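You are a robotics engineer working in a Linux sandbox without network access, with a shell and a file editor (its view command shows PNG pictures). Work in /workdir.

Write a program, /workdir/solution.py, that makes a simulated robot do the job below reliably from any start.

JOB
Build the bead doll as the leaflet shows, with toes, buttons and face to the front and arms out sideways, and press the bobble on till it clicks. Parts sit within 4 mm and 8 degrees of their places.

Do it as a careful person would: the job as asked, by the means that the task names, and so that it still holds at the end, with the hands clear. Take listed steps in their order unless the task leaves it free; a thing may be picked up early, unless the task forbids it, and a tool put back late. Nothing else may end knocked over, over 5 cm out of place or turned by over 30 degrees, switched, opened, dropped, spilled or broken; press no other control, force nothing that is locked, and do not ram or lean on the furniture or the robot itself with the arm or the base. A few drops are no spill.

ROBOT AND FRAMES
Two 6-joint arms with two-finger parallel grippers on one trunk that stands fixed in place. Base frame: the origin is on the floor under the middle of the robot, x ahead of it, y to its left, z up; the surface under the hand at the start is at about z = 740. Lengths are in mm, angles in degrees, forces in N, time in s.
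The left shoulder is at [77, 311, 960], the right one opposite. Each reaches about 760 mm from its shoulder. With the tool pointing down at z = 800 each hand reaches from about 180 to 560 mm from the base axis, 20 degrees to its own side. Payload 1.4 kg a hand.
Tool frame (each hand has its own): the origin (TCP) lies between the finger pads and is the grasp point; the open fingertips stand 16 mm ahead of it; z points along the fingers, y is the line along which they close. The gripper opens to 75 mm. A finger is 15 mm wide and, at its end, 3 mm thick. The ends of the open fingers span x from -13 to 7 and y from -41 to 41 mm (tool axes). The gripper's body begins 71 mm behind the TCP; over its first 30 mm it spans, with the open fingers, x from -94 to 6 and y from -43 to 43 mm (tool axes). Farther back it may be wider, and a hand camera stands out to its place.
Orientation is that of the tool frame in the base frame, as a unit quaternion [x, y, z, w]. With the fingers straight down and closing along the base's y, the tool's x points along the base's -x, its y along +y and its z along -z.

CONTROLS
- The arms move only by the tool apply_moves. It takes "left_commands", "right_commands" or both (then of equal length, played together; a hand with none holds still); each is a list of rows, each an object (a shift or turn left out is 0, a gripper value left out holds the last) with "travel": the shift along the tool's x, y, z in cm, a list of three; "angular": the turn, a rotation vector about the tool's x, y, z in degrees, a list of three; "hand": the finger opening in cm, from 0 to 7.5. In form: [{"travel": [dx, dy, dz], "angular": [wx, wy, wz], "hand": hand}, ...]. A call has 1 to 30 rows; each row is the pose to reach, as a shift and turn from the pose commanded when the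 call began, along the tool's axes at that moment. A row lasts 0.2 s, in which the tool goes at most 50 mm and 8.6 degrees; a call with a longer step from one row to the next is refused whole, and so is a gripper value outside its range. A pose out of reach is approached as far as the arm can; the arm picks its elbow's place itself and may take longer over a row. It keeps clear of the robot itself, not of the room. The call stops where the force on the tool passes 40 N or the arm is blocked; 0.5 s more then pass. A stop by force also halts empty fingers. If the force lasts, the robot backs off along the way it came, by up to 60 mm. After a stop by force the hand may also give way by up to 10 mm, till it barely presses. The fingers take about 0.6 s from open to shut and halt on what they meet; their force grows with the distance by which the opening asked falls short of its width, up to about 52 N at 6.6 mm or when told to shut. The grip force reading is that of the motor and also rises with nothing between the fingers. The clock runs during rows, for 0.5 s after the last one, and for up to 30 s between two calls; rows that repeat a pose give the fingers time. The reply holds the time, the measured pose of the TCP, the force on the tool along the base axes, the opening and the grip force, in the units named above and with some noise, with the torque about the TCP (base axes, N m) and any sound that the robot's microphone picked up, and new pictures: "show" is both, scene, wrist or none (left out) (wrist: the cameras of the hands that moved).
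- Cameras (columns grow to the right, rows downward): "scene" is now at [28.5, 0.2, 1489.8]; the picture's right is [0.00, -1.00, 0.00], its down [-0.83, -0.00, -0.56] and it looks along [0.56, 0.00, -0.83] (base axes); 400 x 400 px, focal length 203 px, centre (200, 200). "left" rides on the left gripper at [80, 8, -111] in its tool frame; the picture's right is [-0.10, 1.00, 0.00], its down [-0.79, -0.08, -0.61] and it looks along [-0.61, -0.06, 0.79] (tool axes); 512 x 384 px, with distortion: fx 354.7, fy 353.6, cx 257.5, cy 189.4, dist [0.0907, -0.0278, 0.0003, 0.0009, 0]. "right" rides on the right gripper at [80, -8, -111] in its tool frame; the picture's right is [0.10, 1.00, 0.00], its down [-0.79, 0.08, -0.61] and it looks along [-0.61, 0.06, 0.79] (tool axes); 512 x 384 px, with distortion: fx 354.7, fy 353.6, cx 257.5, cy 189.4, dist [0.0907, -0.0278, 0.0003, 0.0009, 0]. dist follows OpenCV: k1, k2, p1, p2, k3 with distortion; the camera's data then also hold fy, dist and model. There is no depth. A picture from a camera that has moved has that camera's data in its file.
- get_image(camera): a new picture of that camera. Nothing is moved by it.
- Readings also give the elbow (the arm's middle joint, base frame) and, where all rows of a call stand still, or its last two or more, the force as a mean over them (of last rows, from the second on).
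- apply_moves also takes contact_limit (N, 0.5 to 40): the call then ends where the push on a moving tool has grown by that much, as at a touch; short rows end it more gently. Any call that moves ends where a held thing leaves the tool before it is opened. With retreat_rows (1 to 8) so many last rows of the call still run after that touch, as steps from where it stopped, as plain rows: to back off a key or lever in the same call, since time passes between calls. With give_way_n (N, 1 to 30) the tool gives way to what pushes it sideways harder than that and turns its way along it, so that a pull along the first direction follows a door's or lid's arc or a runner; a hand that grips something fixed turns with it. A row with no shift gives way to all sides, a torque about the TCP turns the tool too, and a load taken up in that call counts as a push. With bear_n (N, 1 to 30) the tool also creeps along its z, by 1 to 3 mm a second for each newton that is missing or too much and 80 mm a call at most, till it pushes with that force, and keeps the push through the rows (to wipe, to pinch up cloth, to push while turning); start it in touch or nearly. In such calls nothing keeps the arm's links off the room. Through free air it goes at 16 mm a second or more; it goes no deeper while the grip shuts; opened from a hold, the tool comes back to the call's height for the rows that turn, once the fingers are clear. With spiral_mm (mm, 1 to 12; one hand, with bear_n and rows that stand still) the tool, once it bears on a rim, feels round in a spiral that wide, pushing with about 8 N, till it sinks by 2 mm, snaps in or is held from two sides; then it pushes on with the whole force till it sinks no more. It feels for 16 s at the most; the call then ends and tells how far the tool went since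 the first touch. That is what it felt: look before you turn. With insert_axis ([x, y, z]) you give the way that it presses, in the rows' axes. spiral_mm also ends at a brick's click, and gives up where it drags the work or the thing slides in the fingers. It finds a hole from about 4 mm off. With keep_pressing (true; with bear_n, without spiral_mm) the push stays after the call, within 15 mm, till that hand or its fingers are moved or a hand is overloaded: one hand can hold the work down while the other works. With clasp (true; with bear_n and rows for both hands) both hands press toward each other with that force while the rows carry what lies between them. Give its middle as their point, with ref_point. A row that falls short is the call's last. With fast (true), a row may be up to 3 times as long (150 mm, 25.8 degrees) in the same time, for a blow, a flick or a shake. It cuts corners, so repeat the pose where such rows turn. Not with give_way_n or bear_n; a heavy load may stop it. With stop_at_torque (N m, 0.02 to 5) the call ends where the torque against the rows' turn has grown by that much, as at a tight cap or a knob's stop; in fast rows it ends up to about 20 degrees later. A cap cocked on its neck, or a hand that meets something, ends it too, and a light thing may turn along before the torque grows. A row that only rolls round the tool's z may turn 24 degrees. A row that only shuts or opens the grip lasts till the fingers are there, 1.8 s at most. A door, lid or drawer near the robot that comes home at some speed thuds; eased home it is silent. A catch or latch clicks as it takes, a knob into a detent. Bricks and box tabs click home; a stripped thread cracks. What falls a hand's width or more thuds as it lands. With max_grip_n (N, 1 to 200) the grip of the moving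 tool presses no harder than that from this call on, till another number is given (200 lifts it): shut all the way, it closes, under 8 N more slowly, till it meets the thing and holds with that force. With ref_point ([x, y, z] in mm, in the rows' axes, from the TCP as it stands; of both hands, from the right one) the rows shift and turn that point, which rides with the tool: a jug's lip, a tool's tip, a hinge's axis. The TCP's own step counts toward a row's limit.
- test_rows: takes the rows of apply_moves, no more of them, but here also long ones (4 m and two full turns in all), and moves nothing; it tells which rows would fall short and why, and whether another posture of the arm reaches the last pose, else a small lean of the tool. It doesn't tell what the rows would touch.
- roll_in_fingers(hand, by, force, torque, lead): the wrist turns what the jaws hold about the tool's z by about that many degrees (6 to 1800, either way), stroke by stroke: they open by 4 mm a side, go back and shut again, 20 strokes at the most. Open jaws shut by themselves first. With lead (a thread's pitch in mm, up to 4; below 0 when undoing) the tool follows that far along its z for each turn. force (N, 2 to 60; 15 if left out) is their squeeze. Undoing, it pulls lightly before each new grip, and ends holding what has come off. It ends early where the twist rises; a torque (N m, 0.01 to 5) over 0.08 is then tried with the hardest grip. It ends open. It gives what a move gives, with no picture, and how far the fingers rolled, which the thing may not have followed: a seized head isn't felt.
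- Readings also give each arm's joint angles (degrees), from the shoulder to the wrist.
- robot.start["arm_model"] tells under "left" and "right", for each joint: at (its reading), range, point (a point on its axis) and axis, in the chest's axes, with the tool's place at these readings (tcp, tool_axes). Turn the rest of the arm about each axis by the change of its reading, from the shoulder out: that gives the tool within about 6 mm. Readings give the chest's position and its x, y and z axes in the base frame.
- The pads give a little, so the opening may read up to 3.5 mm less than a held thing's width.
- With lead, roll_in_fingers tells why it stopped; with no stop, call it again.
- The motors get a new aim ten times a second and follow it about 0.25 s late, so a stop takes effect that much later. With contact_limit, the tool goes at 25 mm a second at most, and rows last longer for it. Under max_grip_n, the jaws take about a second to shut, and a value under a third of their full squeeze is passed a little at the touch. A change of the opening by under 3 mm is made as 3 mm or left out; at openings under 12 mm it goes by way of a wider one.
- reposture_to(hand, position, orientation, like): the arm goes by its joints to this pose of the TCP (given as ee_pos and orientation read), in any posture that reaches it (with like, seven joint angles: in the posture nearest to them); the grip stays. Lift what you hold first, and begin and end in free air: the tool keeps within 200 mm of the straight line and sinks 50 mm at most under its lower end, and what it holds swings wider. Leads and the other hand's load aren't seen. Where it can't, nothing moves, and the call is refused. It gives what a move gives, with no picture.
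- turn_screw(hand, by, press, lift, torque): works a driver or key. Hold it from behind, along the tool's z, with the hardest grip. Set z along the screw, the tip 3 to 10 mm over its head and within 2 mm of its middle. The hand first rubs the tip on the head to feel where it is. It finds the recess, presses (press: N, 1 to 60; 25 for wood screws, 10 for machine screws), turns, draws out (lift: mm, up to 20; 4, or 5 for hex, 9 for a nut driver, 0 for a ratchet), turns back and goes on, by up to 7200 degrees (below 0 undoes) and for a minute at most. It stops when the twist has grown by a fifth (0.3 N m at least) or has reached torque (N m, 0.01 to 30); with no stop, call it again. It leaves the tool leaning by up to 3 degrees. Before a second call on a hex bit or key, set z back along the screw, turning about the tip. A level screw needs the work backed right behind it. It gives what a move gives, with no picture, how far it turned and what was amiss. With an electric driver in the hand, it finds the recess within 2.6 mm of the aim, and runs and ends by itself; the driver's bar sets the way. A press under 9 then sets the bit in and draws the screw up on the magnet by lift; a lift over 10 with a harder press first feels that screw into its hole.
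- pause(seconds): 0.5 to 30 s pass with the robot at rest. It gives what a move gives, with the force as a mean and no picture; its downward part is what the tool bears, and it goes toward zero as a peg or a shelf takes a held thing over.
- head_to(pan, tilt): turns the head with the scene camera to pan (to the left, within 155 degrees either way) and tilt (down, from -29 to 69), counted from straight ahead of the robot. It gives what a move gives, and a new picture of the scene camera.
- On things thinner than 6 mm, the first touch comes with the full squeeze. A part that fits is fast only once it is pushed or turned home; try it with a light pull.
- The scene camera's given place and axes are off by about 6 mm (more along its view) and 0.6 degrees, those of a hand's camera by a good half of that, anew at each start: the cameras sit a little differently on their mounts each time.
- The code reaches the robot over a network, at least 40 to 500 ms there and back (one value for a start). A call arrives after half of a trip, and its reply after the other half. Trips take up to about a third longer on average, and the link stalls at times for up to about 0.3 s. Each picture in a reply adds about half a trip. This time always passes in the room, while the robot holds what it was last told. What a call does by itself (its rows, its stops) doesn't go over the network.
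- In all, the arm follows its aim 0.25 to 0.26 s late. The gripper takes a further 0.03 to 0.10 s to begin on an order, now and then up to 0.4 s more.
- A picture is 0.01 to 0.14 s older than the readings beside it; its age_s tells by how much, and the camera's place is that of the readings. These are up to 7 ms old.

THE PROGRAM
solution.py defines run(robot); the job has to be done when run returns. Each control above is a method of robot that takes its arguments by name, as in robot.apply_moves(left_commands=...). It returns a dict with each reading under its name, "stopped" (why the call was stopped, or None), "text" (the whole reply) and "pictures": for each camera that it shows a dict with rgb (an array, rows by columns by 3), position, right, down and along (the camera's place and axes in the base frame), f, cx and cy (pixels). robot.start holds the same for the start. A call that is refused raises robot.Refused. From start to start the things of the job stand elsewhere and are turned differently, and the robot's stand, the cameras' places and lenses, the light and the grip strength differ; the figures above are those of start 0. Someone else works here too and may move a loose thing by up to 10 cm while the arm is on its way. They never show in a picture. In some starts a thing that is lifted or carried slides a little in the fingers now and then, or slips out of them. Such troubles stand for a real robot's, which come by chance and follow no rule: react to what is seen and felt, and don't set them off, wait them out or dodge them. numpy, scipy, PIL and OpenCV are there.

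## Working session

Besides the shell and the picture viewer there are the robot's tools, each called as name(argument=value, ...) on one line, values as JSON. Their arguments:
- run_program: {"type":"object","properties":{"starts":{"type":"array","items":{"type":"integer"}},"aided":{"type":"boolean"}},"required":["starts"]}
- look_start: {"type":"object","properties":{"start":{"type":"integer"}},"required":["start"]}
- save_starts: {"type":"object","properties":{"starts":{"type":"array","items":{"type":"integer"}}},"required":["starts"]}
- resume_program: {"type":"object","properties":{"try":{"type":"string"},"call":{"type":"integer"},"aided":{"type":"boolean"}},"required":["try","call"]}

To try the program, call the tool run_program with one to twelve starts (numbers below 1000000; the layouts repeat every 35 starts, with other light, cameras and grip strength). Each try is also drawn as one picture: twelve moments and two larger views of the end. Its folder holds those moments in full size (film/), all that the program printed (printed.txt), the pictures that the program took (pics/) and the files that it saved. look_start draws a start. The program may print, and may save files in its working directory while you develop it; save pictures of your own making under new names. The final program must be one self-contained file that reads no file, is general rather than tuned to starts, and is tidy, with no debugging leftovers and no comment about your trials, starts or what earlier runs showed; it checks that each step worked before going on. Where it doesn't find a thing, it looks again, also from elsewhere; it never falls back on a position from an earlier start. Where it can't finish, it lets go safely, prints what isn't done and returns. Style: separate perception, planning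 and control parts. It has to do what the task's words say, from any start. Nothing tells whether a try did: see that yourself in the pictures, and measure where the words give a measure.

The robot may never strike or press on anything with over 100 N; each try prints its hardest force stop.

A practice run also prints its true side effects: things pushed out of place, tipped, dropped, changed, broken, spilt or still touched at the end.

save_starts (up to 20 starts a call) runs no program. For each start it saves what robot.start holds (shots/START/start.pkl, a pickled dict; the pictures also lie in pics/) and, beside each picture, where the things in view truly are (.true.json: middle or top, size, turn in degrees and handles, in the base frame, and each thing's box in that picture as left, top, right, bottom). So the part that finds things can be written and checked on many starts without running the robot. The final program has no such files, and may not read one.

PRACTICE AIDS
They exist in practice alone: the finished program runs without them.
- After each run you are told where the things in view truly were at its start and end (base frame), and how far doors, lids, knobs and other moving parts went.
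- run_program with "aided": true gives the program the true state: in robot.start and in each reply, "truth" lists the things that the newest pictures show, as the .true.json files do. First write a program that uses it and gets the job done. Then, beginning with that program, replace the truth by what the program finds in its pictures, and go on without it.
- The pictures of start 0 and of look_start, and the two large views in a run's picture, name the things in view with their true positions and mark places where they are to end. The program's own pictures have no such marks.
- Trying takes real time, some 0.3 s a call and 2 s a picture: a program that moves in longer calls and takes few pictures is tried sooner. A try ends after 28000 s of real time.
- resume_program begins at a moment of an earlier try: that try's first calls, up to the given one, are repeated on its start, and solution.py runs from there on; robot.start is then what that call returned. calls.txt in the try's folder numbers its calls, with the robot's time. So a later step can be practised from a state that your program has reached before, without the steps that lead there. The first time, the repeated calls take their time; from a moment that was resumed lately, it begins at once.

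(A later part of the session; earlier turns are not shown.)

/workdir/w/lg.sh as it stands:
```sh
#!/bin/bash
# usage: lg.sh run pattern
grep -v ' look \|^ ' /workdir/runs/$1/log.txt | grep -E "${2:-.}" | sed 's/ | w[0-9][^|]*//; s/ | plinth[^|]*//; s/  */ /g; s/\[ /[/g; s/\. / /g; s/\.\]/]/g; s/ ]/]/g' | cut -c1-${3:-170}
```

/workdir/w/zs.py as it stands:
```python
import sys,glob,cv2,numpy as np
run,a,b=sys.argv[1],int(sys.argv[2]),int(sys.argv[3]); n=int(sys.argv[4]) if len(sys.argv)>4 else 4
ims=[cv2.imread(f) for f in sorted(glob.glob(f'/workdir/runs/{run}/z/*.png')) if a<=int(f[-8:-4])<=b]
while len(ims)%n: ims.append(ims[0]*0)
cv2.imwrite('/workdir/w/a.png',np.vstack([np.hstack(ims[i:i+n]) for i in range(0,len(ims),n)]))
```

run_program(starts=[31,17,14,33,0,6,24,16], aided=true)

```text
start 31: the program ran to its end; ended at 2122 s after 1195 calls; force stops 0; side effects: none; picture: runs/030_start31/film.png
truly, at the start (base frame, mm): doll plinth middle [459.0, 75.0, 783.0], turned -55.0 degrees; doll shoe middle [395.0, 340.0, 747.0], turned 83.0 degrees; striped doll stocking middle [249.0, 39.0, 758.0], turned -31.0 degrees; doll shoe middle [432.0, -76.0, 747.0], turned -49.0 degrees; striped doll stocking middle [268.0, -32.0, 758.0], turned -105.0 degrees; doll skirt middle [272.0, 132.0, 827.0], turned -157.0 degrees; doll flounce middle [567.0, 9.0, 747.0], turned -54.0 degrees; doll sash middle [253.0, 224.0, 744.0], turned 142.0 degrees; doll bodice middle [380.0, -182.0, 758.0], turned -177.0 degrees; doll arm middle [570.0, -22.0, 748.0], turned -51.0 degrees; doll arm middle [471.0, 210.0, 780.0], turned 146.0 degrees; doll ruff middle [335.0, 336.0, 744.0], turned -174.0 degrees; doll head middle [327.0, -6.0, 756.0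], turned -53.0 degrees; doll wig middle [320.0, 245.0, 757.0], turned 171.0 degrees; doll hat middle [577.0, -92.0, 748.0], turned -159.0 degrees; hat bobble middle [468.0, -134.0, 749.0], turned 150.0 degrees
truly, at the end (base frame, mm): doll plinth middle [459.0, 75.0, 783.0], turned -55.0 degrees; doll skirt middle [459.0, 75.0, 894.0], turned 124.0 degrees; doll flounce middle [459.0, 75.0, 854.0], turned 3.0 degrees; doll sash middle [459.0, 74.0, 866.0], turned 100.0 degrees; doll bodice middle [459.0, 75.0, 888.0], turned -54.0 degrees; doll arm middle [440.0, 102.0, 879.0], turned 124.0 degrees; doll ruff middle [459.0, 74.0, 910.0], turned 69.0 degrees; doll head middle [459.0, 75.0, 931.0], turned -55.0 degrees; doll wig middle [459.0, 75.0, 937.0], turned -56.0 degrees; doll hat middle [458.0, 75.0, 962.0], turned -114.0 degrees; hat bobble middle [459.0, 75.0, 981.0], turned 165.0 degrees; pink kit box right lid wing middle [239.0, 443.0, 741.0], turned to 0.0 degrees (shut 90.0, open 0.0); pink kit box right back ear middle [173.0, 517.0, 741.0], turned to 0.0 degrees (shut 90.0, open 0.0); pink kit box lid middle [310.0, 498.0, 741.0], turned to 0.0 degrees (shut 90.0, open 0.0); pink kit box back wall middle [254.0, 575.0, 741.0], turned to -0.0 degrees (shut 90.0, open 0.0); pink kit box lid flap middle [363.0, 425.0, 741.0], turned to 0.0 degrees (shut 90.0, open 0.0)
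truly, parts that move: pink kit box right lid wing turns from 90 (shut) to 0 (open) degrees: 0 at the start, 0 to 0 on the way, 0 at the end; pink kit box lid flap turns from 90 (shut) to 0 (open) degrees: 0 at the start, 0 to 0 on the way, 0 at the end; pink kit box lid turns from 90 (shut) to 0 (open) degrees: 0 at the start, 0 to 0 on the way, 0 at the end; pink kit box right back ear turns from 90 (shut) to 0 (open) degrees: 0 at the start, 0 to 0 on the way, 0 at the end; pink kit box back wall turns from 90 (shut) to 0 (open) degrees: -0 at the start, -0 to -0 on the way, -0 at the end; pink kit box left lid wing turns from 90 (shut) to 0 (open) degrees: 0 at the start, 0 to 0 on the way, 0 at the end; pink kit box right side turns from 90 (shut) to 0 (open) degrees: -0 at the start, -0 to -0 on the way, -0 at the end
undone []

start 17: the program ran to its end; ended at 2249 s after 1220 calls; force stops 0; side effects: none; picture: runs/030_start17/film.png
truly, at the start (base frame, mm): doll plinth middle [508.0, 94.0, 783.0], turned -107.0 degrees; doll shoe middle [718.0, 278.0, 747.0], turned -164.0 degrees; doll shoe middle [447.0, 206.0, 747.0], turned -97.0 degrees; striped doll stocking middle [337.0, 100.0, 758.0], turned 60.0 degrees; doll skirt middle [622.0, 294.0, 827.0], turned 121.0 degrees; doll flounce middle [475.0, -64.0, 747.0], turned 113.0 degrees; doll sash middle [545.0, 250.0, 744.0], turned -25.0 degrees; doll bodice middle [435.0, -149.0, 758.0], turned -10.0 degrees; doll arm middle [615.0, 8.0, 780.0], turned -110.0 degrees; doll arm middle [638.0, 71.0, 780.0], turned 70.0 degrees; doll ruff middle [466.0, 298.0, 744.0], turned 47.0 degrees; doll head middle [325.0, 219.0, 756.0], turned -39.0 degrees; doll wig middle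 [389.0, 257.0, 757.0], turned -65.0 degrees; doll hat middle [352.0, -86.0, 748.0], turned -122.0 degrees; hat bobble middle [296.0, -122.0, 749.0], turned -34.0 degrees; arm rest middle [626.0, 39.0, 773.0], turned -110.0 degrees
truly, at the end (base frame, mm): doll plinth middle [508.0, 93.0, 783.0], turned -107.0 degrees; doll skirt middle [508.0, 94.0, 894.0], turned 73.0 degrees; doll flounce middle [508.0, 94.0, 854.0], turned 139.0 degrees; doll sash middle [508.0, 94.0, 866.0], turned -60.0 degrees; doll bodice middle [508.0, 94.0, 888.0], turned -105.0 degrees; doll arm middle [500.0, 62.0, 879.0], turned -105.0 degrees; doll arm middle [517.0, 126.0, 879.0], turned 73.0 degrees; doll ruff middle [508.0, 94.0, 910.0], turned -60.0 degrees; doll head middle [508.0, 94.0, 931.0], turned -108.0 degrees; doll wig middle [509.0, 93.0, 937.0], turned -107.0 degrees; doll hat middle [508.0, 94.0, 962.0], turned -51.0 degrees; hat bobble middle [508.0, 94.0, 981.0], turned -18.0 degrees
truly, parts that move: pink kit box right lid wing turns from 90 (shut) to 0 (open) degrees: 0 at the start, 0 to 0 on the way, 0 at the end; pink kit box lid flap turns from 90 (shut) to 0 (open) degrees: 0 at the start, 0 to 0 on the way, 0 at the end; pink kit box lid turns from 90 (shut) to 0 (open) degrees: 0 at the start, 0 to 0 on the way, 0 at the end; pink kit box left lid wing turns from 90 (shut) to 0 (open) degrees: 0 at the start, 0 to 0 on the way, 0 at the end; pink kit box right back ear turns from 90 (shut) to 0 (open) degrees: 0 at the start, 0 to 0 on the way, 0 at the end
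undone []

start 14: the program ran to its end; ended at 2318 s after 1172 calls; force stops 0; side effects: none; picture: runs/030_start14/film.png
truly, at the start (base frame, mm): doll plinth middle [501.0, 29.0, 783.0], turned -102.0 degrees; doll shoe middle [453.0, 255.0, 747.0], turned 109.0 degrees; striped doll stocking middle [441.0, -115.0, 758.0], turned -107.0 degrees; doll shoe middle [311.0, -5.0, 747.0], turned -124.0 degrees; doll skirt middle [644.0, 131.0, 827.0], turned -52.0 degrees; doll flounce middle [301.0, -95.0, 747.0], turned 39.0 degrees; doll sash middle [323.0, 128.0, 744.0], turned -20.0 degrees; doll bodice middle [412.0, 117.0, 758.0], turned 80.0 degrees; doll arm middle [609.0, -109.0, 780.0], turned -117.0 degrees; doll arm middle [639.0, -49.0, 780.0], turned 63.0 degrees; doll ruff middle [541.0, 250.0, 744.0], turned -143.0 degrees; doll head middle [475.0, 188.0, 756.0], turned 89.0 degrees; doll wig middle [611.0, 291.0, 757.0], turned 174.0 degrees; doll hat middle [530.0, -194.0, 748.0], turned -114.0 degrees; hat bobble middle [342.0, -171.0, 749.0], turned -78.0 degrees; arm rest middle [624.0, -79.0, 773.0], turned -117.0 degrees
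truly, at the end (base frame, mm): doll plinth middle [501.0, 29.0, 783.0], turned -102.0 degrees; doll shoe middle [495.0, 46.0, 763.0], turned -101.0 degrees; striped doll stocking middle [498.0, 14.0, 789.0], turned -128.0 degrees; doll shoe middle [488.0, 16.0, 763.0], turned -100.0 degrees; striped doll stocking middle [504.0, 44.0, 789.0], turned 93.0 degrees; doll skirt middle [501.0, 29.0, 894.0], turned -102.0 degrees; doll flounce middle [501.0, 29.0, 854.0], turned 107.0 degrees; doll sash middle [501.0, 30.0, 866.0], turned -64.0 degrees; doll bodice middle [501.0, 29.0, 888.0], turned -101.0 degrees; doll arm middle [494.0, -4.0, 879.0], turned -101.0 degrees; doll arm middle [508.0, 62.0, 879.0], turned 74.0 degrees; doll ruff middle [500.0, 29.0, 910.0], turned -163.0 degrees; doll head middle [501.0, 29.0, 931.0], turned -102.0 degrees; doll wig middle [502.0, 29.0, 937.0], turned -115.0 degrees; doll hat middle [501.0, 29.0, 962.0], turned -74.0 degrees; hat bobble middle [501.0, 29.0, 981.0], turned -35.0 degrees
truly, parts that move: pink kit box right lid wing turns from 90 (shut) to 0 (open) degrees: 0 at the start, 0 to 0 on the way, 0 at the end; pink kit box lid flap turns from 90 (shut) to 0 (open) degrees: 0 at the start, 0 to 0 on the way, 0 at the end; pink kit box left lid wing turns from 90 (shut) to 0 (open) degrees: 0 at the start, 0 to 0 on the way, 0 at the end; pink kit box lid turns from 90 (shut) to 0 (open) degrees: 0 at the start, 0 to 0 on the way, 0 at the end; pink kit box right back ear turns from 90 (shut) to 0 (open) degrees: 0 at the start, 0 to 0 on the way, 0 at the end
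undone ['wig']

start 33: the program ran to its end; ended at 2131 s after 1126 calls; force stops 0; side effects: none; picture: runs/030_start33/film.png
truly, at the start (base frame, mm): doll plinth middle [363.0, 176.0, 783.0], turned -54.0 degrees; doll shoe middle [294.0, -82.0, 747.0], turned 9.0 degrees; doll shoe middle [205.0, 66.0, 747.0], turned 43.0 degrees; doll skirt middle [176.0, 360.0, 827.0], turned 2.0 degrees; doll flounce middle [467.0, 109.0, 747.0], turned -54.0 degrees; doll bodice middle [419.0, 21.0, 758.0], turned -141.0 degrees; doll arm middle [470.0, 118.0, 762.0], turned -6.0 degrees; doll arm middle [451.0, 292.0, 780.0], turned 111.0 degrees; doll ruff middle [198.0, 190.0, 744.0], turned -99.0 degrees; doll head middle [338.0, 28.0, 756.0], turned 56.0 degrees; doll wig middle [314.0, 336.0, 757.0], turned -92.0 degrees; doll hat middle [552.0, 83.0, 748.0], turned -55.0 degrees; hat bobble middle [278.0, 3.0, 749.0], turned 136.0 degrees; arm rest middle [463.0, 260.0, 773.0], turned -69.0 degrees; bead doll leaflet middle [629.0, 369.0, 873.0], turned -54.0 degrees; pink kit box lid flap middle [264.0, 525.0, 741.0], turned to 0.0 degrees (shut 90.0, open 0.0)
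truly, at the end (base frame, mm): doll plinth middle [363.0, 176.0, 783.0], turned -54.0 degrees; doll shoe middle [346.0, 183.0, 763.0], turned -53.0 degrees; striped doll stocking middle [372.0, 163.0, 789.0], turned 172.0 degrees; doll shoe middle [364.0, 158.0, 763.0], turned -54.0 degrees; striped doll stocking middle [354.0, 188.0, 789.0], turned 89.0 degrees; doll skirt middle [364.0, 176.0, 894.0], turned -54.0 degrees; doll flounce middle [363.0, 176.0, 854.0], turned 97.0 degrees; doll sash middle [363.0, 176.0, 866.0], turned 101.0 degrees; doll bodice middle [364.0, 176.0, 888.0], turned -54.0 degrees; doll arm middle [383.0, 149.0, 879.0], turned -54.0 degrees; doll arm middle [344.0, 204.0, 879.0], turned 125.0 degrees; doll ruff middle [363.0, 176.0, 910.0], turned 20.0 degrees; doll head middle [364.0, 176.0, 931.0], turned -53.0 degrees; doll wig middle [364.0, 177.0, 937.0], turned -52.0 degrees; doll hat middle [363.0, 176.0, 962.0], turned -83.0 degrees; hat bobble middle [364.0, 176.0, 981.0], turned -177.0 degrees
truly, parts that move: pink kit box lid flap turns from 90 (shut) to 0 (open) degrees: 0 at the start, 0 to 0 on the way, 0 at the end; pink kit box right lid wing turns from 90 (shut) to 0 (open) degrees: 0 at the start, 0 to 0 on the way, 0 at the end; pink kit box lid turns from 90 (shut) to 0 (open) degrees: 0 at the start, 0 to 0 on the way, 0 at the end; pink kit box right back ear turns from 90 (shut) to 0 (open) degrees: 0 at the start, 0 to 0 on the way, 0 at the end; pink kit box back wall turns from 90 (shut) to 0 (open) degrees: -0 at the start, -0 to -0 on the way, -0 at the end
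undone []

start 0: the program ran to its end; ended at 2859 s after 1396 calls; force stops 0; side effects: none; picture: runs/030_start0/film.png
truly, at the start (base frame, mm): doll plinth middle [508.0, 14.0, 783.0], turned -86.0 degrees; doll shoe middle [478.0, 336.0, 747.0], turned -161.0 degrees; striped doll stocking middle [338.0, -204.0, 758.0], turned -163.0 degrees; doll shoe middle [487.0, 186.0, 747.0], turned -176.0 degrees; doll skirt middle [419.0, 223.0, 827.0], turned -131.0 degrees; doll flounce middle [461.0, -139.0, 747.0], turned 150.0 degrees; doll sash middle [525.0, 303.0, 744.0], turned 126.0 degrees; doll bodice middle [314.0, 17.0, 758.0], turned 44.0 degrees; doll arm middle [580.0, -97.0, 780.0], turned -130.0 degrees; doll arm middle [623.0, -46.0, 780.0], turned 50.0 degrees; doll ruff middle [371.0, 103.0, 744.0], turned 137.0 degrees; doll head middle [450.0, 138.0, 756.0], turned 136.0 degrees; doll wig middle [569.0, 135.0, 757.0], turned -118.0 degrees; doll hat middle [553.0, -197.0, 748.0], turned -103.0 degrees; hat bobble middle [409.0, -55.0, 749.0], turned -104.0 degrees; pink kit box right lid wing middle [624.0, 427.0, 741.0], turned to 0.0 degrees (shut 90.0, open 0.0)
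truly, at the end (base frame, mm): doll plinth middle [508.0, 14.0, 783.0], turned -86.0 degrees; doll skirt middle [508.0, 13.0, 894.0], turned -87.0 degrees; doll flounce middle [508.0, 13.0, 854.0], turned 174.0 degrees; doll sash middle [508.0, 14.0, 866.0], turned 68.0 degrees; doll bodice middle [508.0, 13.0, 888.0], turned -86.0 degrees; doll arm middle [510.0, -20.0, 879.0], turned -86.0 degrees; doll arm middle [505.0, 47.0, 879.0], turned 95.0 degrees; doll ruff middle [508.0, 14.0, 910.0], turned 157.0 degrees; doll head middle [507.0, 13.0, 931.0], turned 135.0 degrees; doll wig middle [508.0, 14.0, 937.0], turned -86.0 degrees; doll hat middle [507.0, 13.0, 962.0], turned -71.0 degrees; hat bobble middle [508.0, 13.0, 981.0], turned -69.0 degrees
truly, parts that move: pink kit box right lid wing turns from 90 (shut) to 0 (open) degrees: 0 at the start, 0 to 0 on the way, 0 at the end; pink kit box lid flap turns from 90 (shut) to 0 (open) degrees: 0 at the start, 0 to 0 on the way, 0 at the end; pink kit box lid turns from 90 (shut) to 0 (open) degrees: 0 at the start, 0 to 0 on the way, 0 at the end; pink kit box right back ear turns from 90 (shut) to 0 (open) degrees: 0 at the start, 0 to 0 on the way, 0 at the end; pink kit box back wall turns from 90 (shut) to 0 (open) degrees: -0 at the start, -0 to -0 on the way, -0 at the end
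undone ['head']

start 6: the program ran to its end; ended at 1947 s after 1070 calls; force stops 0; side effects: none; picture: runs/030_start6/film.png
truly, at the start (base frame, mm): doll plinth middle [463.0, 126.0, 783.0], turned -54.0 degrees; doll shoe middle [253.0, 55.0, 747.0], turned 156.0 degrees; striped doll stocking middle [356.0, 161.0, 758.0], turned -138.0 degrees; doll shoe middle [355.0, 46.0, 747.0], turned -178.0 degrees; striped doll stocking middle [354.0, 117.0, 758.0], turned -163.0 degrees; doll skirt middle [463.0, 325.0, 827.0], turned 178.0 degrees; doll flounce middle [564.0, -45.0, 747.0], turned 52.0 degrees; doll sash middle [377.0, 242.0, 744.0], turned 43.0 degrees; doll bodice middle [381.0, -116.0, 758.0], turned 101.0 degrees; doll arm middle [635.0, 157.0, 780.0], turned -29.0 degrees; doll arm middle [576.0, 190.0, 780.0], turned 151.0 degrees; doll ruff middle [239.0, 258.0, 744.0], turned -180.0 degrees; doll head middle [204.0, 114.0, 756.0], turned -88.0 degrees; doll wig middle [390.0, 332.0, 757.0], turned -82.0 degrees; doll hat middle [470.0, -140.0, 748.0], turned 123.0 degrees; hat bobble middle [432.0, -23.0, 749.0], turned -158.0 degrees
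truly, at the end (base frame, mm): doll plinth middle [463.0, 126.0, 783.0], turned -54.0 degrees; doll skirt middle [463.0, 125.0, 894.0], turned 124.0 degrees; doll flounce middle [463.0, 126.0, 854.0], turned 77.0 degrees; doll sash middle [463.0, 126.0, 866.0], turned -22.0 degrees; doll bodice middle [463.0, 126.0, 888.0], turned -55.0 degrees; doll arm middle [444.0, 153.0, 879.0], turned 124.0 degrees; doll ruff middle [463.0, 126.0, 910.0], turned 108.0 degrees; doll head middle [463.0, 126.0, 931.0], turned -53.0 degrees; doll wig middle [463.0, 126.0, 937.0], turned -54.0 degrees; doll hat middle [463.0, 126.0, 962.0], turned 180.0 degrees; hat bobble middle [463.0, 125.0, 981.0], turned -173.0 degrees; pink kit box right lid wing middle [240.0, 493.0, 741.0], turned to 0.0 degrees (shut 90.0, open 0.0); pink kit box lid middle [311.0, 548.0, 741.0], turned to 0.0 degrees (shut 90.0, open 0.0); pink kit box right back ear middle [173.0, 567.0, 741.0], turned to 0.0 degrees (shut 90.0, open 0.0); pink kit box lid flap middle [364.0, 475.0, 741.0], turned to 0.0 degrees (shut 90.0, open 0.0); pink kit box back wall middle [255.0, 625.0, 741.0], turned to -0.0 degrees (shut 90.0, open 0.0)
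truly, parts that move: pink kit box right lid wing turns from 90 (shut) to 0 (open) degrees: 0 at the start, 0 to 0 on the way, 0 at the end; pink kit box lid flap turns from 90 (shut) to 0 (open) degrees: 0 at the start, 0 to 0 on the way, 0 at the end; pink kit box lid turns from 90 (shut) to 0 (open) degrees: 0 at the start, 0 to 0 on the way, 0 at the end; pink kit box right back ear turns from 90 (shut) to 0 (open) degrees: 0 at the start, 0 to 0 on the way, 0 at the end; pink kit box back wall turns from 90 (shut) to 0 (open) degrees: -0 at the start, -0 to -0 on the way, -0 at the end; pink kit box left lid wing turns from 90 (shut) to 0 (open) degrees: 0 at the start, 0 to 0 on the way, 0 at the end; pink kit box right side turns from 90 (shut) to 0 (open) degrees: -0 at the start, -0 to -0 on the way, -0 at the end
undone []

start 24: the program ran to its end; ended at 1880 s after 1036 calls; force stops 0; side effects: none; picture: runs/030_start24/film.png
truly, at the start (base frame, mm): doll plinth middle [462.0, 74.0, 783.0], turned -49.0 degrees; doll shoe middle [251.0, 243.0, 747.0], turned 159.0 degrees; striped doll stocking middle [313.0, 37.0, 758.0], turned 0.0 degrees; doll shoe middle [334.0, -16.0, 747.0], turned -102.0 degrees; striped doll stocking middle [388.0, -120.0, 758.0], turned -176.0 degrees; doll skirt middle [416.0, 236.0, 827.0], turned -2.0 degrees; doll flounce middle [329.0, 124.0, 747.0], turned 6.0 degrees; doll sash middle [221.0, 48.0, 744.0], turned -153.0 degrees; doll bodice middle [403.0, -181.0, 758.0], turned -61.0 degrees; doll arm middle [593.0, 91.0, 780.0], turned -72.0 degrees; doll arm middle [572.0, 155.0, 780.0], turned 108.0 degrees; doll ruff middle [320.0, 303.0, 744.0], turned 58.0 degrees; doll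 head middle [194.0, 130.0, 756.0], turned -90.0 degrees; doll wig middle [428.0, 347.0, 757.0], turned 37.0 degrees; doll hat middle [572.0, -127.0, 748.0], turned 110.0 degrees; hat bobble middle [498.0, -194.0, 749.0], turned 48.0 degrees
truly, at the end (base frame, mm): doll plinth middle [462.0, 74.0, 783.0], turned -49.0 degrees; doll skirt middle [461.0, 74.0, 894.0], turned -50.0 degrees; doll flounce middle [462.0, 74.0, 854.0], turned -35.0 degrees; doll sash middle [461.0, 74.0, 866.0], turned 103.0 degrees; doll bodice middle [461.0, 74.0, 888.0], turned -53.0 degrees; doll arm middle [482.0, 47.0, 879.0], turned -52.0 degrees; doll arm middle [441.0, 101.0, 879.0], turned 129.0 degrees; doll ruff middle [461.0, 74.0, 910.0], turned -54.0 degrees; doll head middle [461.0, 74.0, 931.0], turned -49.0 degrees; doll wig middle [462.0, 74.0, 937.0], turned -49.0 degrees; doll hat middle [461.0, 73.0, 962.0], turned 160.0 degrees; hat bobble middle [461.0, 74.0, 981.0], turned 100.0 degrees; pink kit box right lid wing middle [239.0, 443.0, 741.0], turned to 0.0 degrees (shut 90.0, open 0.0); pink kit box right back ear middle [173.0, 517.0, 741.0], turned to 0.0 degrees (shut 90.0, open 0.0); pink kit box lid middle [310.0, 498.0, 741.0], turned to 0.0 degrees (shut 90.0, open 0.0); pink kit box back wall middle [254.0, 575.0, 741.0], turned to -0.0 degrees (shut 90.0, open 0.0)
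truly, parts that move: pink kit box right lid wing turns from 90 (shut) to 0 (open) degrees: 0 at the start, 0 to 0 on the way, 0 at the end; pink kit box lid flap turns from 90 (shut) to 0 (open) degrees: 0 at the start, 0 to 0 on the way, 0 at the end; pink kit box lid turns from 90 (shut) to 0 (open) degrees: 0 at the start, 0 to 0 on the way, 0 at the end; pink kit box right back ear turns from 90 (shut) to 0 (open) degrees: 0 at the start, 0 to 0 on the way, 0 at the end; pink kit box back wall turns from 90 (shut) to 0 (open) degrees: -0 at the start, -0 to -0 on the way, -0 at the end; pink kit box left lid wing turns from 90 (shut) to 0 (open) degrees: 0 at the start, 0 to 0 on the way, 0 at the end
undone []

start 16: the program ran to its end; ended at 2166 s after 964 calls; force stops 0; side effects: none; picture: runs/030_start16/film.png
truly, at the start (base frame, mm): doll plinth middle [413.0, 126.0, 783.0], turned -54.0 degrees; doll shoe middle [431.0, 17.0, 747.0], turned -99.0 degrees; striped doll stocking middle [305.0, 195.0, 758.0], turned 84.0 degrees; doll shoe middle [428.0, -147.0, 747.0], turned -145.0 degrees; doll skirt middle [412.0, 297.0, 827.0], turned 62.0 degrees; doll flounce middle [356.0, -98.0, 747.0], turned 0.0 degrees; doll bodice middle [487.0, -94.0, 758.0], turned 81.0 degrees; doll arm middle [566.0, 119.0, 780.0], turned -52.0 degrees; doll arm middle [525.0, 172.0, 780.0], turned 127.0 degrees; doll head middle [301.0, 119.0, 756.0], turned -54.0 degrees; doll wig middle [384.0, 421.0, 757.0], turned 162.0 degrees; doll hat middle [565.0, -3.0, 748.0], turned -45.0 degrees; hat bobble middle [297.0, -52.0, 749.0], turned 83.0 degrees; arm rest middle [546.0, 146.0, 773.0], turned -53.0 degrees; pink kit box lid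 flap middle [313.0, 475.0, 741.0], turned to 0.0 degrees (shut 90.0, open 0.0); bead doll leaflet middle [679.0, 319.0, 873.0], turned -54.0 degrees
truly, at the end (base frame, mm): doll plinth middle [413.0, 126.0, 783.0], turned -54.0 degrees; doll skirt middle [413.0, 126.0, 894.0], turned 127.0 degrees; doll flounce middle [413.0, 126.0, 854.0], turned -30.0 degrees; doll bodice middle [413.0, 125.0, 889.0], turned -55.0 degrees; doll head middle [301.0, 119.0, 756.0], turned -54.0 degrees; doll wig middle [384.0, 421.0, 757.0], turned 162.0 degrees; doll hat middle [565.0, -3.0, 748.0], turned -45.0 degrees; pink kit box right lid wing middle [189.0, 493.0, 741.0], turned to 0.0 degrees (shut 90.0, open 0.0); pink kit box lid flap middle [313.0, 475.0, 741.0], turned to 0.0 degrees (shut 90.0, open 0.0); pink kit box lid middle [260.0, 548.0, 741.0], turned to 0.0 degrees (shut 90.0, open 0.0); pink kit box back wall middle [204.0, 625.0, 741.0], turned to -0.0 degrees (shut 90.0, open 0.0); pink kit box left lid wing middle [335.0, 599.0, 741.0], turned to 0.0 degrees (shut 90.0, open 0.0); pink kit box left back ear middle [285.0, 684.0, 741.0], turned to 0.0 degrees (shut 90.0, open 0.0); pink kit box right side middle [64.0, 647.0, 741.0], turned to -0.0 degrees (shut 90.0, open 0.0); hair yarn card middle [328.0, 756.0, 749.0], turned -51.0 degrees
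truly, parts that move: pink kit box lid flap turns from 90 (shut) to 0 (open) degrees: 0 at the start, 0 to 0 on the way, 0 at the end; pink kit box lid turns from 90 (shut) to 0 (open) degrees: 0 at the start, 0 to 0 on the way, 0 at the end; pink kit box right back ear turns from 90 (shut) to 0 (open) degrees: 0 at the start, 0 to 0 on the way, 0 at the end; pink kit box right lid wing turns from 90 (shut) to 0 (open) degrees: 0 at the start, 0 to 0 on the way, 0 at the end; pink kit box back wall turns from 90 (shut) to 0 (open) degrees: -0 at the start, -0 to -0 on the way, -0 at the end; pink kit box left lid wing turns from 90 (shut) to 0 (open) degrees: 0 at the start, 0 to 0 on the way, 0 at the end; pink kit box left back ear turns from 90 (shut) to 0 (open) degrees: 0 at the start, 0 to 0 on the way, 0 at the end; pink kit box right side turns from 90 (shut) to 0 (open) degrees: -0 at the start, -0 to -0 on the way, -0 at the end
Giving up: the fingers did not close round the ruff.
undone ['ruff', 'head', 'wig', 'hat', 'bobble']
```

```bash
cd /workdir/w; ./lg.sh 030_start0 . 170 | awk '/===== head/{f=1} f' | grep -v 'before closing\|lifted\|hover\|aligned' | head -70
```

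```text
[763] ===== head cpu 147 wall 1407 pics 180 mem 267
[763] plan head est [450.2 136.5 740.1] y136.1 t0.0 | true [450 138 740] y136 t0 | left w38 h-74p30>h0p30 cost 8.4 drop 0.0 to [365 10 740]
[786] closed head est [450.1 136.8 740.1] y137.6 t0.6 | true [450 138 740] y136 t0
[786] plan head est [450.1 136.8 740.1] y137.6 t0.6 | true [450 138 740] y136 t0| left w38 h-74p29>h-2p30 cost 7.9 drop 0.0 to [365 10 740]
[790] plan head est [449.4 138.5 774.9] y137.9 t1.1 | true [449 139 774] y137 t1| left w38 h-74p30>h-2p29 cost 7.9 drop 0.0 to [365 10 740]
[792] trouble the left arm was stopped: stopped in row 5 (left hand): the held thing left the tool; the commanded pose is now the measured one
[792] trouble the head has slipped out of the fingers
[792] search {'head': 1} [array([442.4, 117.4, 755.9])]
[814] found head est [564.1 100.5 756.2] y153.4 t84.3 unfaced | true [565.0, 86.0, 758.0] y-172 t95
[823] plan head est [564 100.6 756.2] y155.2 t84.1 unfaced | true [565.0, 86.0, 758.0] y-172 t95 | left w38 h94p-6>h-121p-14 cost 13.2 drop 0.0 to [356.8 -3.1 755.1]
[844] closed head est [564.1 100.2 756.3] y157.5 t83.9 unfaced | true [566.0, 86.0, 758.0] y-172 t95
[844] plan head est [564.1 100.2 756.3] y157.5 t83.9 unfaced | true [566.0, 86.0, 758.0] y-172 t95| left w38 h95p-5>h57p-13 cost 17.9 drop 0.0 to [373.2 113.1 755.1]
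[849] plan head est [563.2 101 789.8] y157.6 t84.3 unfaced | true [565.0, 87.0, 791.0] y-172 t95| left w38 h95p-5>h57p-13 cost 17.9 drop 0.0 to [373.2 113.1 755.1]
[862] lowered head est [372.4 112.6 757.2] y118.8 t76.8 unfaced | true [367.0, 100.0, 762.0] y153 t103
[869] released head est [372.9 113.7 755.1] y117.9 t75.9 unfaced | true [365.0, 101.0, 758.0] y154 t104
[880] plan head est [373.3 114 753.9] y118.7 t75.9 unfaced | true [365.0, 101.0, 758.0] y154 t104 | left w38 h-117p-25>h-100p50 cost 9.0 drop 0.0 to [365 -110 740]
[898] closed head est [373.6 113.3 752.8] y118.0 t72.1 unfaced | true [366.0, 101.0, 758.0] y154 t104
[898] plan head est [373.6 113.3 752.8] y118.0 t72.1 unfaced | true [366.0, 101.0, 758.0] y154 t104| left w38 h-118p-25>h-100p46 cost 8.0 drop 0.0 to [365 -110 740]
[902] plan head est [373.6 113.5 787] y117.6 t71.8 unfaced | true [365.0, 102.0, 793.0] y153 t104| left w38 h-118p-25>h-100p46 cost 8.0 drop 0.0 to [365 -110 740]
[911] lowered head est [365 -109.1 740.2] y120.2 t0.1 unfaced | true [366.0, -108.0, 758.0] y171 t175
[918] released head est [363.9 -109.9 740] y120.4 t0.0 unfaced | true [366.0, -108.0, 758.0] y171 t175
[928] plan head est [364.7 -109.2 740.1] y121.5 t0.0 unfaced | true [366.0, -108.0, 758.0] y171 t175 | right w38 h121p45>h-6p45 cost 3.6 drop 0.0 to [507.9 13.7 914.4]
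[943] closed head est [364.5 -109 740.3] y120.7 t0.4 unfaced | true [365.0, -109.0, 757.0] y170 t180
[943] plan head est [364.5 -109 740.3] y120.7 t0.4 unfaced | true [365.0, -109.0, 757.0] y170 t180| right w38 h121p45>h91p45 cost 8.0 drop 0.0 to [365 -110 740]
[947] plan head est [363.4 -109.6 773.5] y120.2 t1.2 unfaced | true [364.0, -109.0, 790.0] y170 t179| right w38 h121p45>h91p44 cost 7.9 drop 0.0 to [365 -110 740]
[956] lowered head est [365.1 -110.2 741.2] y90.8 t0.7 unfaced | true [365.0, -110.0, 759.0] y141 t178
[965] released head est [366 -111.8 740] y90.0 t0.0 unfaced | true [365.0, -110.0, 759.0] y141 t178
[974] plan head est [366 -112 740] y89.6 t0.0 unfaced | true [365.0, -110.0, 759.0] y141 t178 | left w38 h-40p40>h-36p40 cost 1.3 drop 0.0 to [507.9 13.7 914.4]
[991] closed head est [366.5 -111.7 740.5] y87.5 t0.1 unfaced | true [367.0, -111.0, 757.0] y141 t180
[991] plan head est [366.5 -111.7 740.5] y87.5 t0.1 unfaced | true [367.0, -111.0, 757.0] y141 t180| left w38 h-40p39>h-70p39 cost 1.2 drop 0.0 to [507.9 13.7 914.4]
[996] plan head est [365.4 -109.7 774.1] y88.4 t0.8 unfaced | true [366.0, -110.0, 790.0] y141 t179| left w38 h-40p39>h-71p39 cost 1.4 drop 0.0 to [507.9 13.7 914.4]
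[1011] entered head est [507.8 13.4 974] y57.7 t0.2 unfaced | true [509.0, 14.0, 990.0] y110 t179
[1018] lowered head est [508.3 13.6 917.4] y57.9 t0.2 unfaced | true [509.0, 14.0, 933.0] y110 t179
[1025] released head est [508.1 11.8 914.7] y61.4 t0.7 unfaced | true [508.0, 14.0, 931.0] y110 t180
[1033] checked head est [508.1 12.6 914.8] y61.2 t0.3 unfaced | true [508.0, 14.0, 931.0] y110 t180
[1033] plan head est [508.1 12.6 914.8] y61.2 t0.3 unfaced | true [508.0, 14.0, 931.0] y110 t180 | left w38 h1p40>h-66p40 cost 1.4 drop 0.0 to [507.8 12.9 914.4]
[1049] closed head est [508.3 13.2 915.3] y61.1 t0.6 unfaced | true [509.0, 14.0, 931.0] y114 t179
[1049] plan head est [508.3 13.2 915.3] y61.1 t0.6 unfaced | true [509.0, 14.0, 931.0] y114 t179| left w38 h1p40>h-70p40 cost 0.7 drop 0.0 to [507.9 13.2 914.4]
[1060] lowered head est [507.1 13.2 917.4] y-10.5 t0.2 unfaced | true [507.0, 13.0, 933.0] y43 t180
[1067] released head est [507.3 12.4 915.1] y-10.9 t0.9 unfaced | true [507.0, 13.0, 931.0] y43 t180
[1075] checked head est [507.4 13 914.9] y-11.1 t0.3 unfaced | true [507.0, 13.0, 931.0] y43 t180
[1075] plan head est [507.4 13 914.9] y-11.1 t0.3 unfaced | true [507.0, 13.0, 931.0] y43 t180 | left w38 h-61p40>h6p40 cost 8.9 drop 0.0 to [507.6 13.2 914.4]
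[1090] closed head est [507.3 12.9 915] y-11.4 t0.5 unfaced | true [507.0, 13.0, 931.0] y43 t180
[1090] plan head est [507.3 12.9 915] y-11.4 t0.5 unfaced | true [507.0, 13.0, 931.0] y43 t180| left w38 h-61p40>h6p40 cost 8.2 drop 0.0 to [507.7 13.1 914.4]
[1104] lowered head est [507.1 12.7 916.5] y56.5 t0.4 unfaced | true [508.0, 14.0, 933.0] y110 t180
[1112] released head est [507.9 12.9 914.7] y56.8 t0.3 unfaced | true [507.0, 13.0, 931.0] y109 t180
[1120] checked head est [507.3 12.9 915] y56.5 t0.5 unfaced | true [507.0, 13.0, 931.0] y109 t180
[1120] plan head est [507.3 12.9 915] y56.5 t0.5 unfaced | true [507.0, 13.0, 931.0] y109 t180 | left w38 h-84p45>h6p45 cost 8.9 drop 0.0 to [507.4 13 914.5]
[1136] closed head est [508.3 13 915.2] y56.8 t0.6 unfaced | true [508.0, 13.0, 931.0] y110 t180
[1136] plan head est [508.3 13 915.2] y56.8 t0.6 unfaced | true [508.0, 13.0, 931.0] y110 t180| left w38 h-84p45>h7p45 cost 8.3 drop 0.0 to [507.5 13 914.4]
[1149] lowered head est [508.3 13.2 916.2] y147.6 t0.6 unfaced | true [508.0, 14.0, 933.0] y-159 t179
[1157] released head est [508.3 13.3 915.2] y149.8 t0.5 unfaced | true [508.0, 14.0, 931.0] y-157 t180
[1165] checked head est [508.6 13.7 915] y149.0 t0.4 unfaced | true [508.0, 14.0, 931.0] y-157 t180
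[1165] plan head est [508.6 13.7 915] y149.0 t0.4 unfaced | true [508.0, 14.0, 931.0] y-157 t180 | left w38 h-1p45>h-70p45 cost 8.9 drop 0.0 to [508.2 13.2 914.4]
[1179] closed head est [507.7 14 916] y147.4 t1.2 unfaced | true [508.0, 14.0, 931.0] y-157 t180
[1179] plan head est [507.7 14 916] y147.4 t1.2 unfaced | true [508.0, 14.0, 931.0] y-157 t180| left w38 h-1p44>h-69p43 cost 8.3 drop 0.0 to [508 13.4 914.4]
[1190] lowered head est [507.5 13.3 917.4] y79.4 t0.5 unfaced | true [508.0, 13.0, 933.0] y134 t179
[1197] released head est [508.1 12 914.6] y76.8 t0.7 unfaced | true [508.0, 13.0, 931.0] y134 t180
[1205] checked head est [508 12.7 915.2] y78.2 t0.7 unfaced | true [508.0, 13.0, 931.0] y134 t180
[1205] ===== wig cpu 394 wall 2712 pics 292 mem 267
[1205] plan wig est [568.9 134.5 740] y-117.8 t0.0 | true [569 135 740] y-118 t0 | left w45.8 h-28p45>h4p45 cost 1.8 drop 0.0 to [507.9 12.7 920.1]
[1222] closed wig est [568.8 134.1 740.2] y-118.0 t0.1 | true [569 135 740] y-118 t0
[1222] plan wig est [568.8 134.1 740.2] y-118.0 t0.1 | true [569 135 740] y-118 t0| left w45.8 h-28p44>h4p44 cost 1.2 drop 0.0 to [508.1 12.9 920]
[1226] plan wig est [567.9 134.5 774] y-118.0 t1.8 | true [568 135 775] y-118 t0| left w45.8 h-28p45>h4p47 cost 1.1 drop 0.0 to [508.1 12.9 920]
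[1242] entered wig est [507.7 13 944.1] y-86.4 t0.3 | true [508 14 944] y-86 t0
[1246] lowered wig est [508.2 13.2 921.2] y-86.3 t0.3 | true [508 14 921] y-86 t0
[1252] released wig est [507.9 12.7 920.7] y-86.4 t0.3 | true [508 14 921] y-86 t0
[1254] checked wig est [508 13 920.7] y-86.1 t0.3 | true [508 14 921] y-86 t0
[1254] ===== hat cpu 401 wall 2792 pics 306 mem 267
[1254] plan hat est [553.1 -197.3 739.7] y0.0 t0.2 | right w29.6 h0p40>h14p40 cost 2.5 drop 0.0 to [507.8 13 953.6]
```

```bash
cd /workdir/w; ./lg.sh 030_start14 . 170 | awk '/===== wig/{f=1} f' | grep -v 'before closing\|hover\|aligned\|shoe\|checked arm' | head -50; ./lg.sh 030_start16 . 170 | awk '/===== ruff/{f=1} f' | head -14
```

```text
[916] ===== wig cpu 247 wall 1916 pics 218 mem 263
[916] plan wig est [611.4 292 739.6] y173.9 t0.2 | true [611 291 740] y174 t0 | left w45.8 h64p40>h40p40 cost 11.0 drop 0.0 to [365 85 740]
[937] closed wig est [610.3 292.5 740.1] y174.3 t0.7 | true [609 290 741] y171 t0
[937] plan wig est [610.3 292.5 740.1] y174.3 t0.7 | true [609 290 741] y171 t0| left w45.8 h64p41>h39p40 cost 8.7 drop 0.0 to [365 85 740]
[943] lifted wig est [607.5 292.9 773.4] y174.4 t0.9 | true [607 290 773] y171 t1
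[943] plan wig est [607.5 292.9 773.4] y174.4 t0.9 | true [607 290 773] y171 t1| left w45.8 h64p40>h39p39 cost 8.7 drop 0.0 to [365 85 740]
[955] lowered wig est [364.3 84.8 741.6] y150.6 t1.0 | true [364 83 740] y146 t2
[965] released wig est [366.8 84 740.1] y148.1 t0.0 | true [366 81 740] y144 t0
[965] plan wig est [366.8 84 740.1] y148.1 t0.0 | true [366 81 740] y144 t0 | right w44.4 h-32p55>h78p55 cost 4.4 drop 0.0 to [500.4 31.8 920.2]
[984] trouble the fingers did not close round the wig
[989] plan wig est [366 82.5 740.3] y145.4 t0.1 | true [366 81 740] y144 t0 | right w44.4 h-35p50>h78p50 cost 7.7 drop 0.0 to [500.7 31.1 920]
[1003] closed wig est [368.2 81.5 740.9] y147.0 t0.7 | true [369 80 740] y133 t2
[1003] plan wig est [368.2 81.5 740.9] y147.0 t0.7 | true [369 80 740] y133 t2| right w44.4 h-34p50>h78p50 cost 1.3 drop 0.0 to [500.6 31.1 920]
[1007] lifted wig est [369 84.2 772.2] y146.8 t1.6 | true [370 82 768] y132 t7
[1007] plan wig est [369 84.2 772.2] y146.8 t1.6 | true [370 82 768] y132 t7| right w44.4 h-34p50>h78p50 cost 1.1 drop 0.0 to [500.6 31.1 920]
[1029] entered wig est [501.7 30.8 948] y-101.4 t0.7 | true [502 30 947] y-115 t2
[1037] lowered wig est [501.7 30.9 920.8] y-102.0 t0.7 | true [501 29 924] y-115 t2
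[1043] released wig est [501.4 30.3 920.9] y-103.3 t0.4 | true [502 30 921] y-116 t0
[1045] checked wig est [501.4 30.6 920.8] y-103.7 t0.2 | true [502 30 921] y-116 t0
[1045] ===== hat cpu 270 wall 2180 pics 243 mem 263
[1045] plan hat est [529.5 -192.8 739.8] y0.0 t0.1 | true [530 -194 740] y-114 t0 | right w29.6 h-0p45>h38p45 cost 2.6 drop 0.0 to [501.3 30.3 953.6]
[1058] closed hat est [529.8 -191.6 739.9] y0.0 t0.6 | true [530 -193 740] y-114 t0
[1058] plan hat est [529.8 -191.6 739.9] y0.0 t0.6 | true [530 -193 740] y-114 t0| right w29.6 h0p45>h38p44 cost 1.0 drop 0.0 to [501.3 30.3 953.6]
[1062] lifted hat est [529.3 -191.6 773.7] y-0.1 t1.0 | true [529 -193 774] y-114 t0
[1062] plan hat est [529.3 -191.6 773.7] y-0.1 t1.0 | true [529 -193 774] y-114 t0| right w29.6 h0p45>h39p44 cost 1.0 drop 0.0 to [501.3 30.3 953.6]
[1079] entered hat est [501.1 30.6 974.2] y38.3 t0.9 | true [501 29 974] y-74 t1
[1084] lowered hat est [500.9 31.7 957] y38.6 t0.6 | true [501 30 958] y-74 t1
[1090] released hat est [501.1 31.9 954.3] y38.8 t0.1 | true [501 30 954] y-74 t0
[1090] ===== bobble cpu 275 wall 2292 pics 256 mem 263
[1092] checked bodice est [500.6 30.8 870.4] y-101.5 t0.4 | true [501 29 870] y-102 t0
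[1094] checked wig est [501 31.1 920.6] y-104.4 t0.3 | true [502 29 920] y-116 t0
[1094] checked hat est [501 31.3 954.2] y38.9 t0.3 | true [501 30 954] y-74 t0
[1094] checked head est [500.3 31 914.8] y-101.4 t0.8 | true [501 29 914] y-102 t0
[1100] plan bobble est [342 -169.6 739.7] y-0.0 t0.0 | true [342 -171 740] y-78 t0 | left w19.4 h-70p45>h-22p45 cost 2.3 drop 0.0 to [500.7 31.3 971.2]
[1117] closed bobble est [341.4 -169.8 740.1] y0.4 t0.0 | true [342 -171 740] y-79 t0
[1117] plan bobble est [341.4 -169.8 740.1] y0.4 t0.0 | true [342 -171 740] y-79 t0| left w19.4 h-70p44>h-22p44 cost 2.0 drop 0.0 to [500.7 31.3 971.2]
[1122] lifted bobble est [341.3 -169 774.2] y1.0 t0.5 | true [343 -170 774] y-79 t1
[1122] plan bobble est [341.3 -169 774.2] y1.0 t0.5 | true [343 -170 774] y-79 t1| left w19.4 h-70p45>h-23p44 cost 2.0 drop 0.0 to [500.7 31.3 971.2]
[1141] entered bobble est [501.4 31.9 975.3] y48.7 t0.5 | true [503 29 975] y-34 t1
[1145] lowered bobble est [501 31.5 972.8] y48.6 t0.4 | true [502 28 975] y-34 t1
[1153] pressed bobble est [502 31 971.5] y48.9 t0.6 | true [502 28 975] y-34 t1
[1159] released bobble est [500.4 30.4 971.8] y48.7 t0.2 | true [501 29 972] y-35 t0
[1162] checked bobble est [500.5 30.6 971.9] y49.0 t0.2 | true [501 29 972] y-35 t0
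[1162] ===== wig cpu 286 wall 2481 pics 274 mem 263
[1162] plan wig est [501 30.6 920.4] y-116.1 t0.4 | true [502 29 920] y-115 t0 None
[1162] plan wig est [501 30.6 920.4] y-116.1 t0.4 | true [502 29 920] y-115 t0 None
[1162] plan wig est [501 30.6 920.4] y-116.1 t0.4 | true [502 29 920] y-115 t0 None
[1162] plan wig est [501 30.6 920.4] y-116.1 t0.4 | true [502 29 920] y-115 t0 None
[1162] ===== None cpu 291 wall 2486 pics 274 mem 263
[1164] checked bodice est [500.4 30.7 870.4] y-101.4 t0.3 | true [501 29 870] y-101 t0
[791] ===== ruff cpu 145 wall 1686 pics 178 mem 263
[791] plan ruff est [178.2 213.9 740.1] y-0.0 t0.1 | left w41 h-0p-20>h96p-20 cost 4.2 drop 0.0 to [412.7 122.3 907.1]
[799] before closing ruff est [178.2 213.9 740.1] y-0.0 t0.1
[801] trouble the fingers did not close round the ruff
[803] plan ruff est [178.2 213.9 740.1] y-0.0 t0.1 | left w41 h-0p-20>h96p-20 cost 7.2 drop 0.0 to [412.7 122.3 907.1]
[811] before closing ruff est [178.2 213.9 740.1] y-0.0 t0.1
[813] trouble the fingers did not close round the ruff
[815] plan ruff est [178.2 213.9 740.1] y-0.0 t0.1 | left w41 h-0p-20>h96p-20 cost 10.2 drop 0.0 to [412.7 122.3 907.1]
[828] before closing ruff est [178.2 213.9 740.1] y-0.0 t0.1
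[830] trouble the fingers did not close round the ruff
[833] plan ruff est [178.2 213.9 740.1] y-0.0 t0.1 | left w41 h-0p-20>h96p-20 cost 13.2 drop 0.0 to [412.7 122.3 907.1]
[842] before closing ruff est [178.2 213.9 740.1] y-0.0 t0.1
[844] trouble the fingers did not close round the ruff
[846] plan ruff est [178.2 213.9 740.1] y-0.0 t0.1 | left w41 h-0p-20>h96p-20 cost 16.2 drop 0.0 to [412.7 122.2 907.1]
```

```bash
cd /workdir/w; export OMP_NUM_THREADS=1 OPENBLAS_NUM_THREADS=1; sed -n '792,816p' ../runs/030_start16/moves.txt | cut -c1-130; grep -E '^\[(79[2-9]|80|81)' ../runs/030_start16/log.txt | grep look | cut -c1-120;  grep "closed ruff\|closing ruff" ../runs/030_*/log.txt | cut -c1-200 | awk -F'|' '{print $1,$NF}' | grep closed; python zs.py 030_start14 965 1165 8
```

```text
792 apply_moves left 3 {} [397.0, 138.5, 928.2] [0.0, 0.6, -0.1] 47.3 0.1 None {'left_mean force': [-0.16, 0.24, -0.48], 'right_me
793 apply_moves left 13 {} [182.9, 218.4, 784.6] [-0.3, 0.8, 0.1] 47.3 0.0 None {"left joints allow a turn about the tool's z of":
794 apply_moves left 1 {'show': 'wrist'} [182.8, 218.2, 784.5] [-0.1, 0.5, 0.3] 47.3 0.0 None {'left_mean force': [-0.35, 0.19, -0
795 apply_moves left 6 {} [183.0, 216.9, 775.9] [0.5, 0.8, 0.3] 47.3 0.1 None {"left joints allow a turn about the tool's z of": [
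796 apply_moves left 6 {} [183.2, 216.5, 766.1] [-0.1, 0.7, 0.3] 47.3 0.0 None {"left joints allow a turn about the tool's z of": 
797 apply_moves left 1 {'show': 'wrist'} [183.2, 216.5, 766.1] [-0.5, 0.3, 0.6] 47.3 0.1 None {'left_mean force': [-0.08, 0.3, -0.
798 apply_moves left 5 {} [182.8, 216.9, 757.3] [0.3, -0.1, 0.3] 47.3 0.0 None {"left joints allow a turn about the tool's z of": 
799 apply_moves left 1 {'show': 'wrist'} [182.8, 216.9, 757.4] [-0.1, 0.5, 0.0] 47.3 0.1 None {'left_mean force': [-0.13, 0.02, -0
800 apply_moves left 3 {'max_grip_n': 30.0} [181.8, 216.5, 760.8] [0.6, 0.1, 0.7] 0.0 46.0 None {'left_mean force': [0.21, 0.1, 1.
801 apply_moves left 3 {} [183.7, 216.0, 759.6] [1.3, 0.4, 0.2] 47.0 0.1 None {'left_mean force': [0.0, -0.07, 0.64], 'right_mean 
802 apply_moves left 4 {} [182.5, 216.2, 764.7] [-0.2, 0.6, -0.7] 47.0 0.1 None {"left joints allow a turn about the tool's z of":
803 apply_moves left 9 {} [182.8, 216.7, 783.6] [0.8, -0.5, 0.0] 47.0 0.1 None {"left joints allow a turn about the tool's z of": 
804 apply_moves left 3 {} [182.8, 216.7, 783.6] [0.0, -0.9, -1.1] 47.0 0.3 None {'left_mean force': [0.19, -0.14, -0.87], 'right_m
805 apply_moves left 3 {} [181.7, 217.3, 784.8] [-1.2, 0.4, 0.2] 47.0 0.0 None {"left joints allow a turn about the tool's z of": 
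806 apply_moves left 1 {'show': 'wrist'} [181.7, 217.3, 784.9] [-0.6, 0.4, 0.1] 47.0 0.0 None {'left_mean force': [-0.28, -0.01, 0
807 apply_moves left 6 {} [182.4, 216.5, 776.2] [0.0, 0.5, 0.0] 47.0 0.0 None {"left joints allow a turn about the tool's z of": [
808 apply_moves left 6 {} [181.9, 217.2, 765.9] [0.7, -0.3, 0.0] 47.0 0.1 None {"left joints allow a turn about the tool's z of": 
809 apply_moves left 1 {'show': 'wrist'} [181.9, 217.2, 765.9] [-0.2, -0.3, -0.4] 47.0 0.0 None {'left_mean force': [-0.12, -0.22,
810 apply_moves left 5 {} [181.5, 217.0, 758.0] [-0.5, 0.2, -0.4] 47.0 0.0 None {"left joints allow a turn about the tool's z of":
811 apply_moves left 1 {'show': 'wrist'} [181.6, 217.0, 758.0] [-1.0, 0.3, 0.2] 47.0 0.1 None {'left_mean force': [-0.57, 0.33, 0.
812 apply_moves left 3 {'max_grip_n': 30.0} [181.5, 216.8, 758.2] [0.3, 0.4, -1.0] 0.0 45.7 None {'left_mean force': [-0.11, 0.05,
813 apply_moves left 3 {} [181.5, 216.8, 758.2] [0.2, -0.1, -0.7] 47.2 0.1 None {'left_mean force': [0.24, -0.12, -0.41], 'right_m
814 apply_moves left 5 {} [181.9, 216.4, 766.2] [0.3, -0.5, -0.8] 47.2 0.0 None {"left joints allow a turn about the tool's z of":
815 apply_moves left 9 {} [181.2, 217.1, 784.0] [0.0, -0.1, -0.2] 47.2 0.1 None {"left joints allow a turn about the tool's z of":
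816 apply_moves left 3 {} [181.3, 217.0, 784.0] [-0.3, -0.1, -0.7] 47.2 0.0 None {'left_mean force': [-0.56, 0.23, -0.24], 'right_
[80]    look right skir.86 hat.91 plin.79 flou.86 sash.88 shoe.85 stoc.76 stoc.84 head.54 rest.74 arm.85 
[794]    look left  
[797]    look left  
[799]    look left  
[806]    look left  
[809]    look left  
[811]    look left  
[818]    look left  
../runs/030_start0/log.txt:[716] closed ruff est [371.7 101.6 741. ] y-0.0 t1.5   w38.4 inhand [ 6.7 -0.3 17. ]
../runs/030_start14/log.txt:[708] closed ruff est [540.4 251.  740.7] y-0.4 t0.5   w38.2 inhand [ 6.2 -0.2 17.6]
../runs/030_start17/log.txt:[878] closed ruff est [465.2 297.1 740.4] y-0.1 t0.7   w41.5 inhand [ 5.4  0.1 17. ]
../runs/030_start24/log.txt:[705] closed ruff est [322.1 303.9 742.8] y-1.2 t2.7   w38.8 inhand [ 3.6 -0.2 16.5]
../runs/030_start31/log.txt:[848] closed ruff est [334.4 336.  740.1] y0.6 t0.5   w38.3 inhand [ 6.2  0.1 18.1]
../runs/030_start33/log.txt:[849] closed ruff est [196.9 188.7 740.2] y0.0 t0.0   w40.7 inhand [-1.6 -0.1 18.6]
../runs/030_start6/log.txt:[756] closed ruff est [237.7 252.9 740. ] y0.2 t1.0   w38.8 inhand [ 6.9 -0.1 17.4]
```

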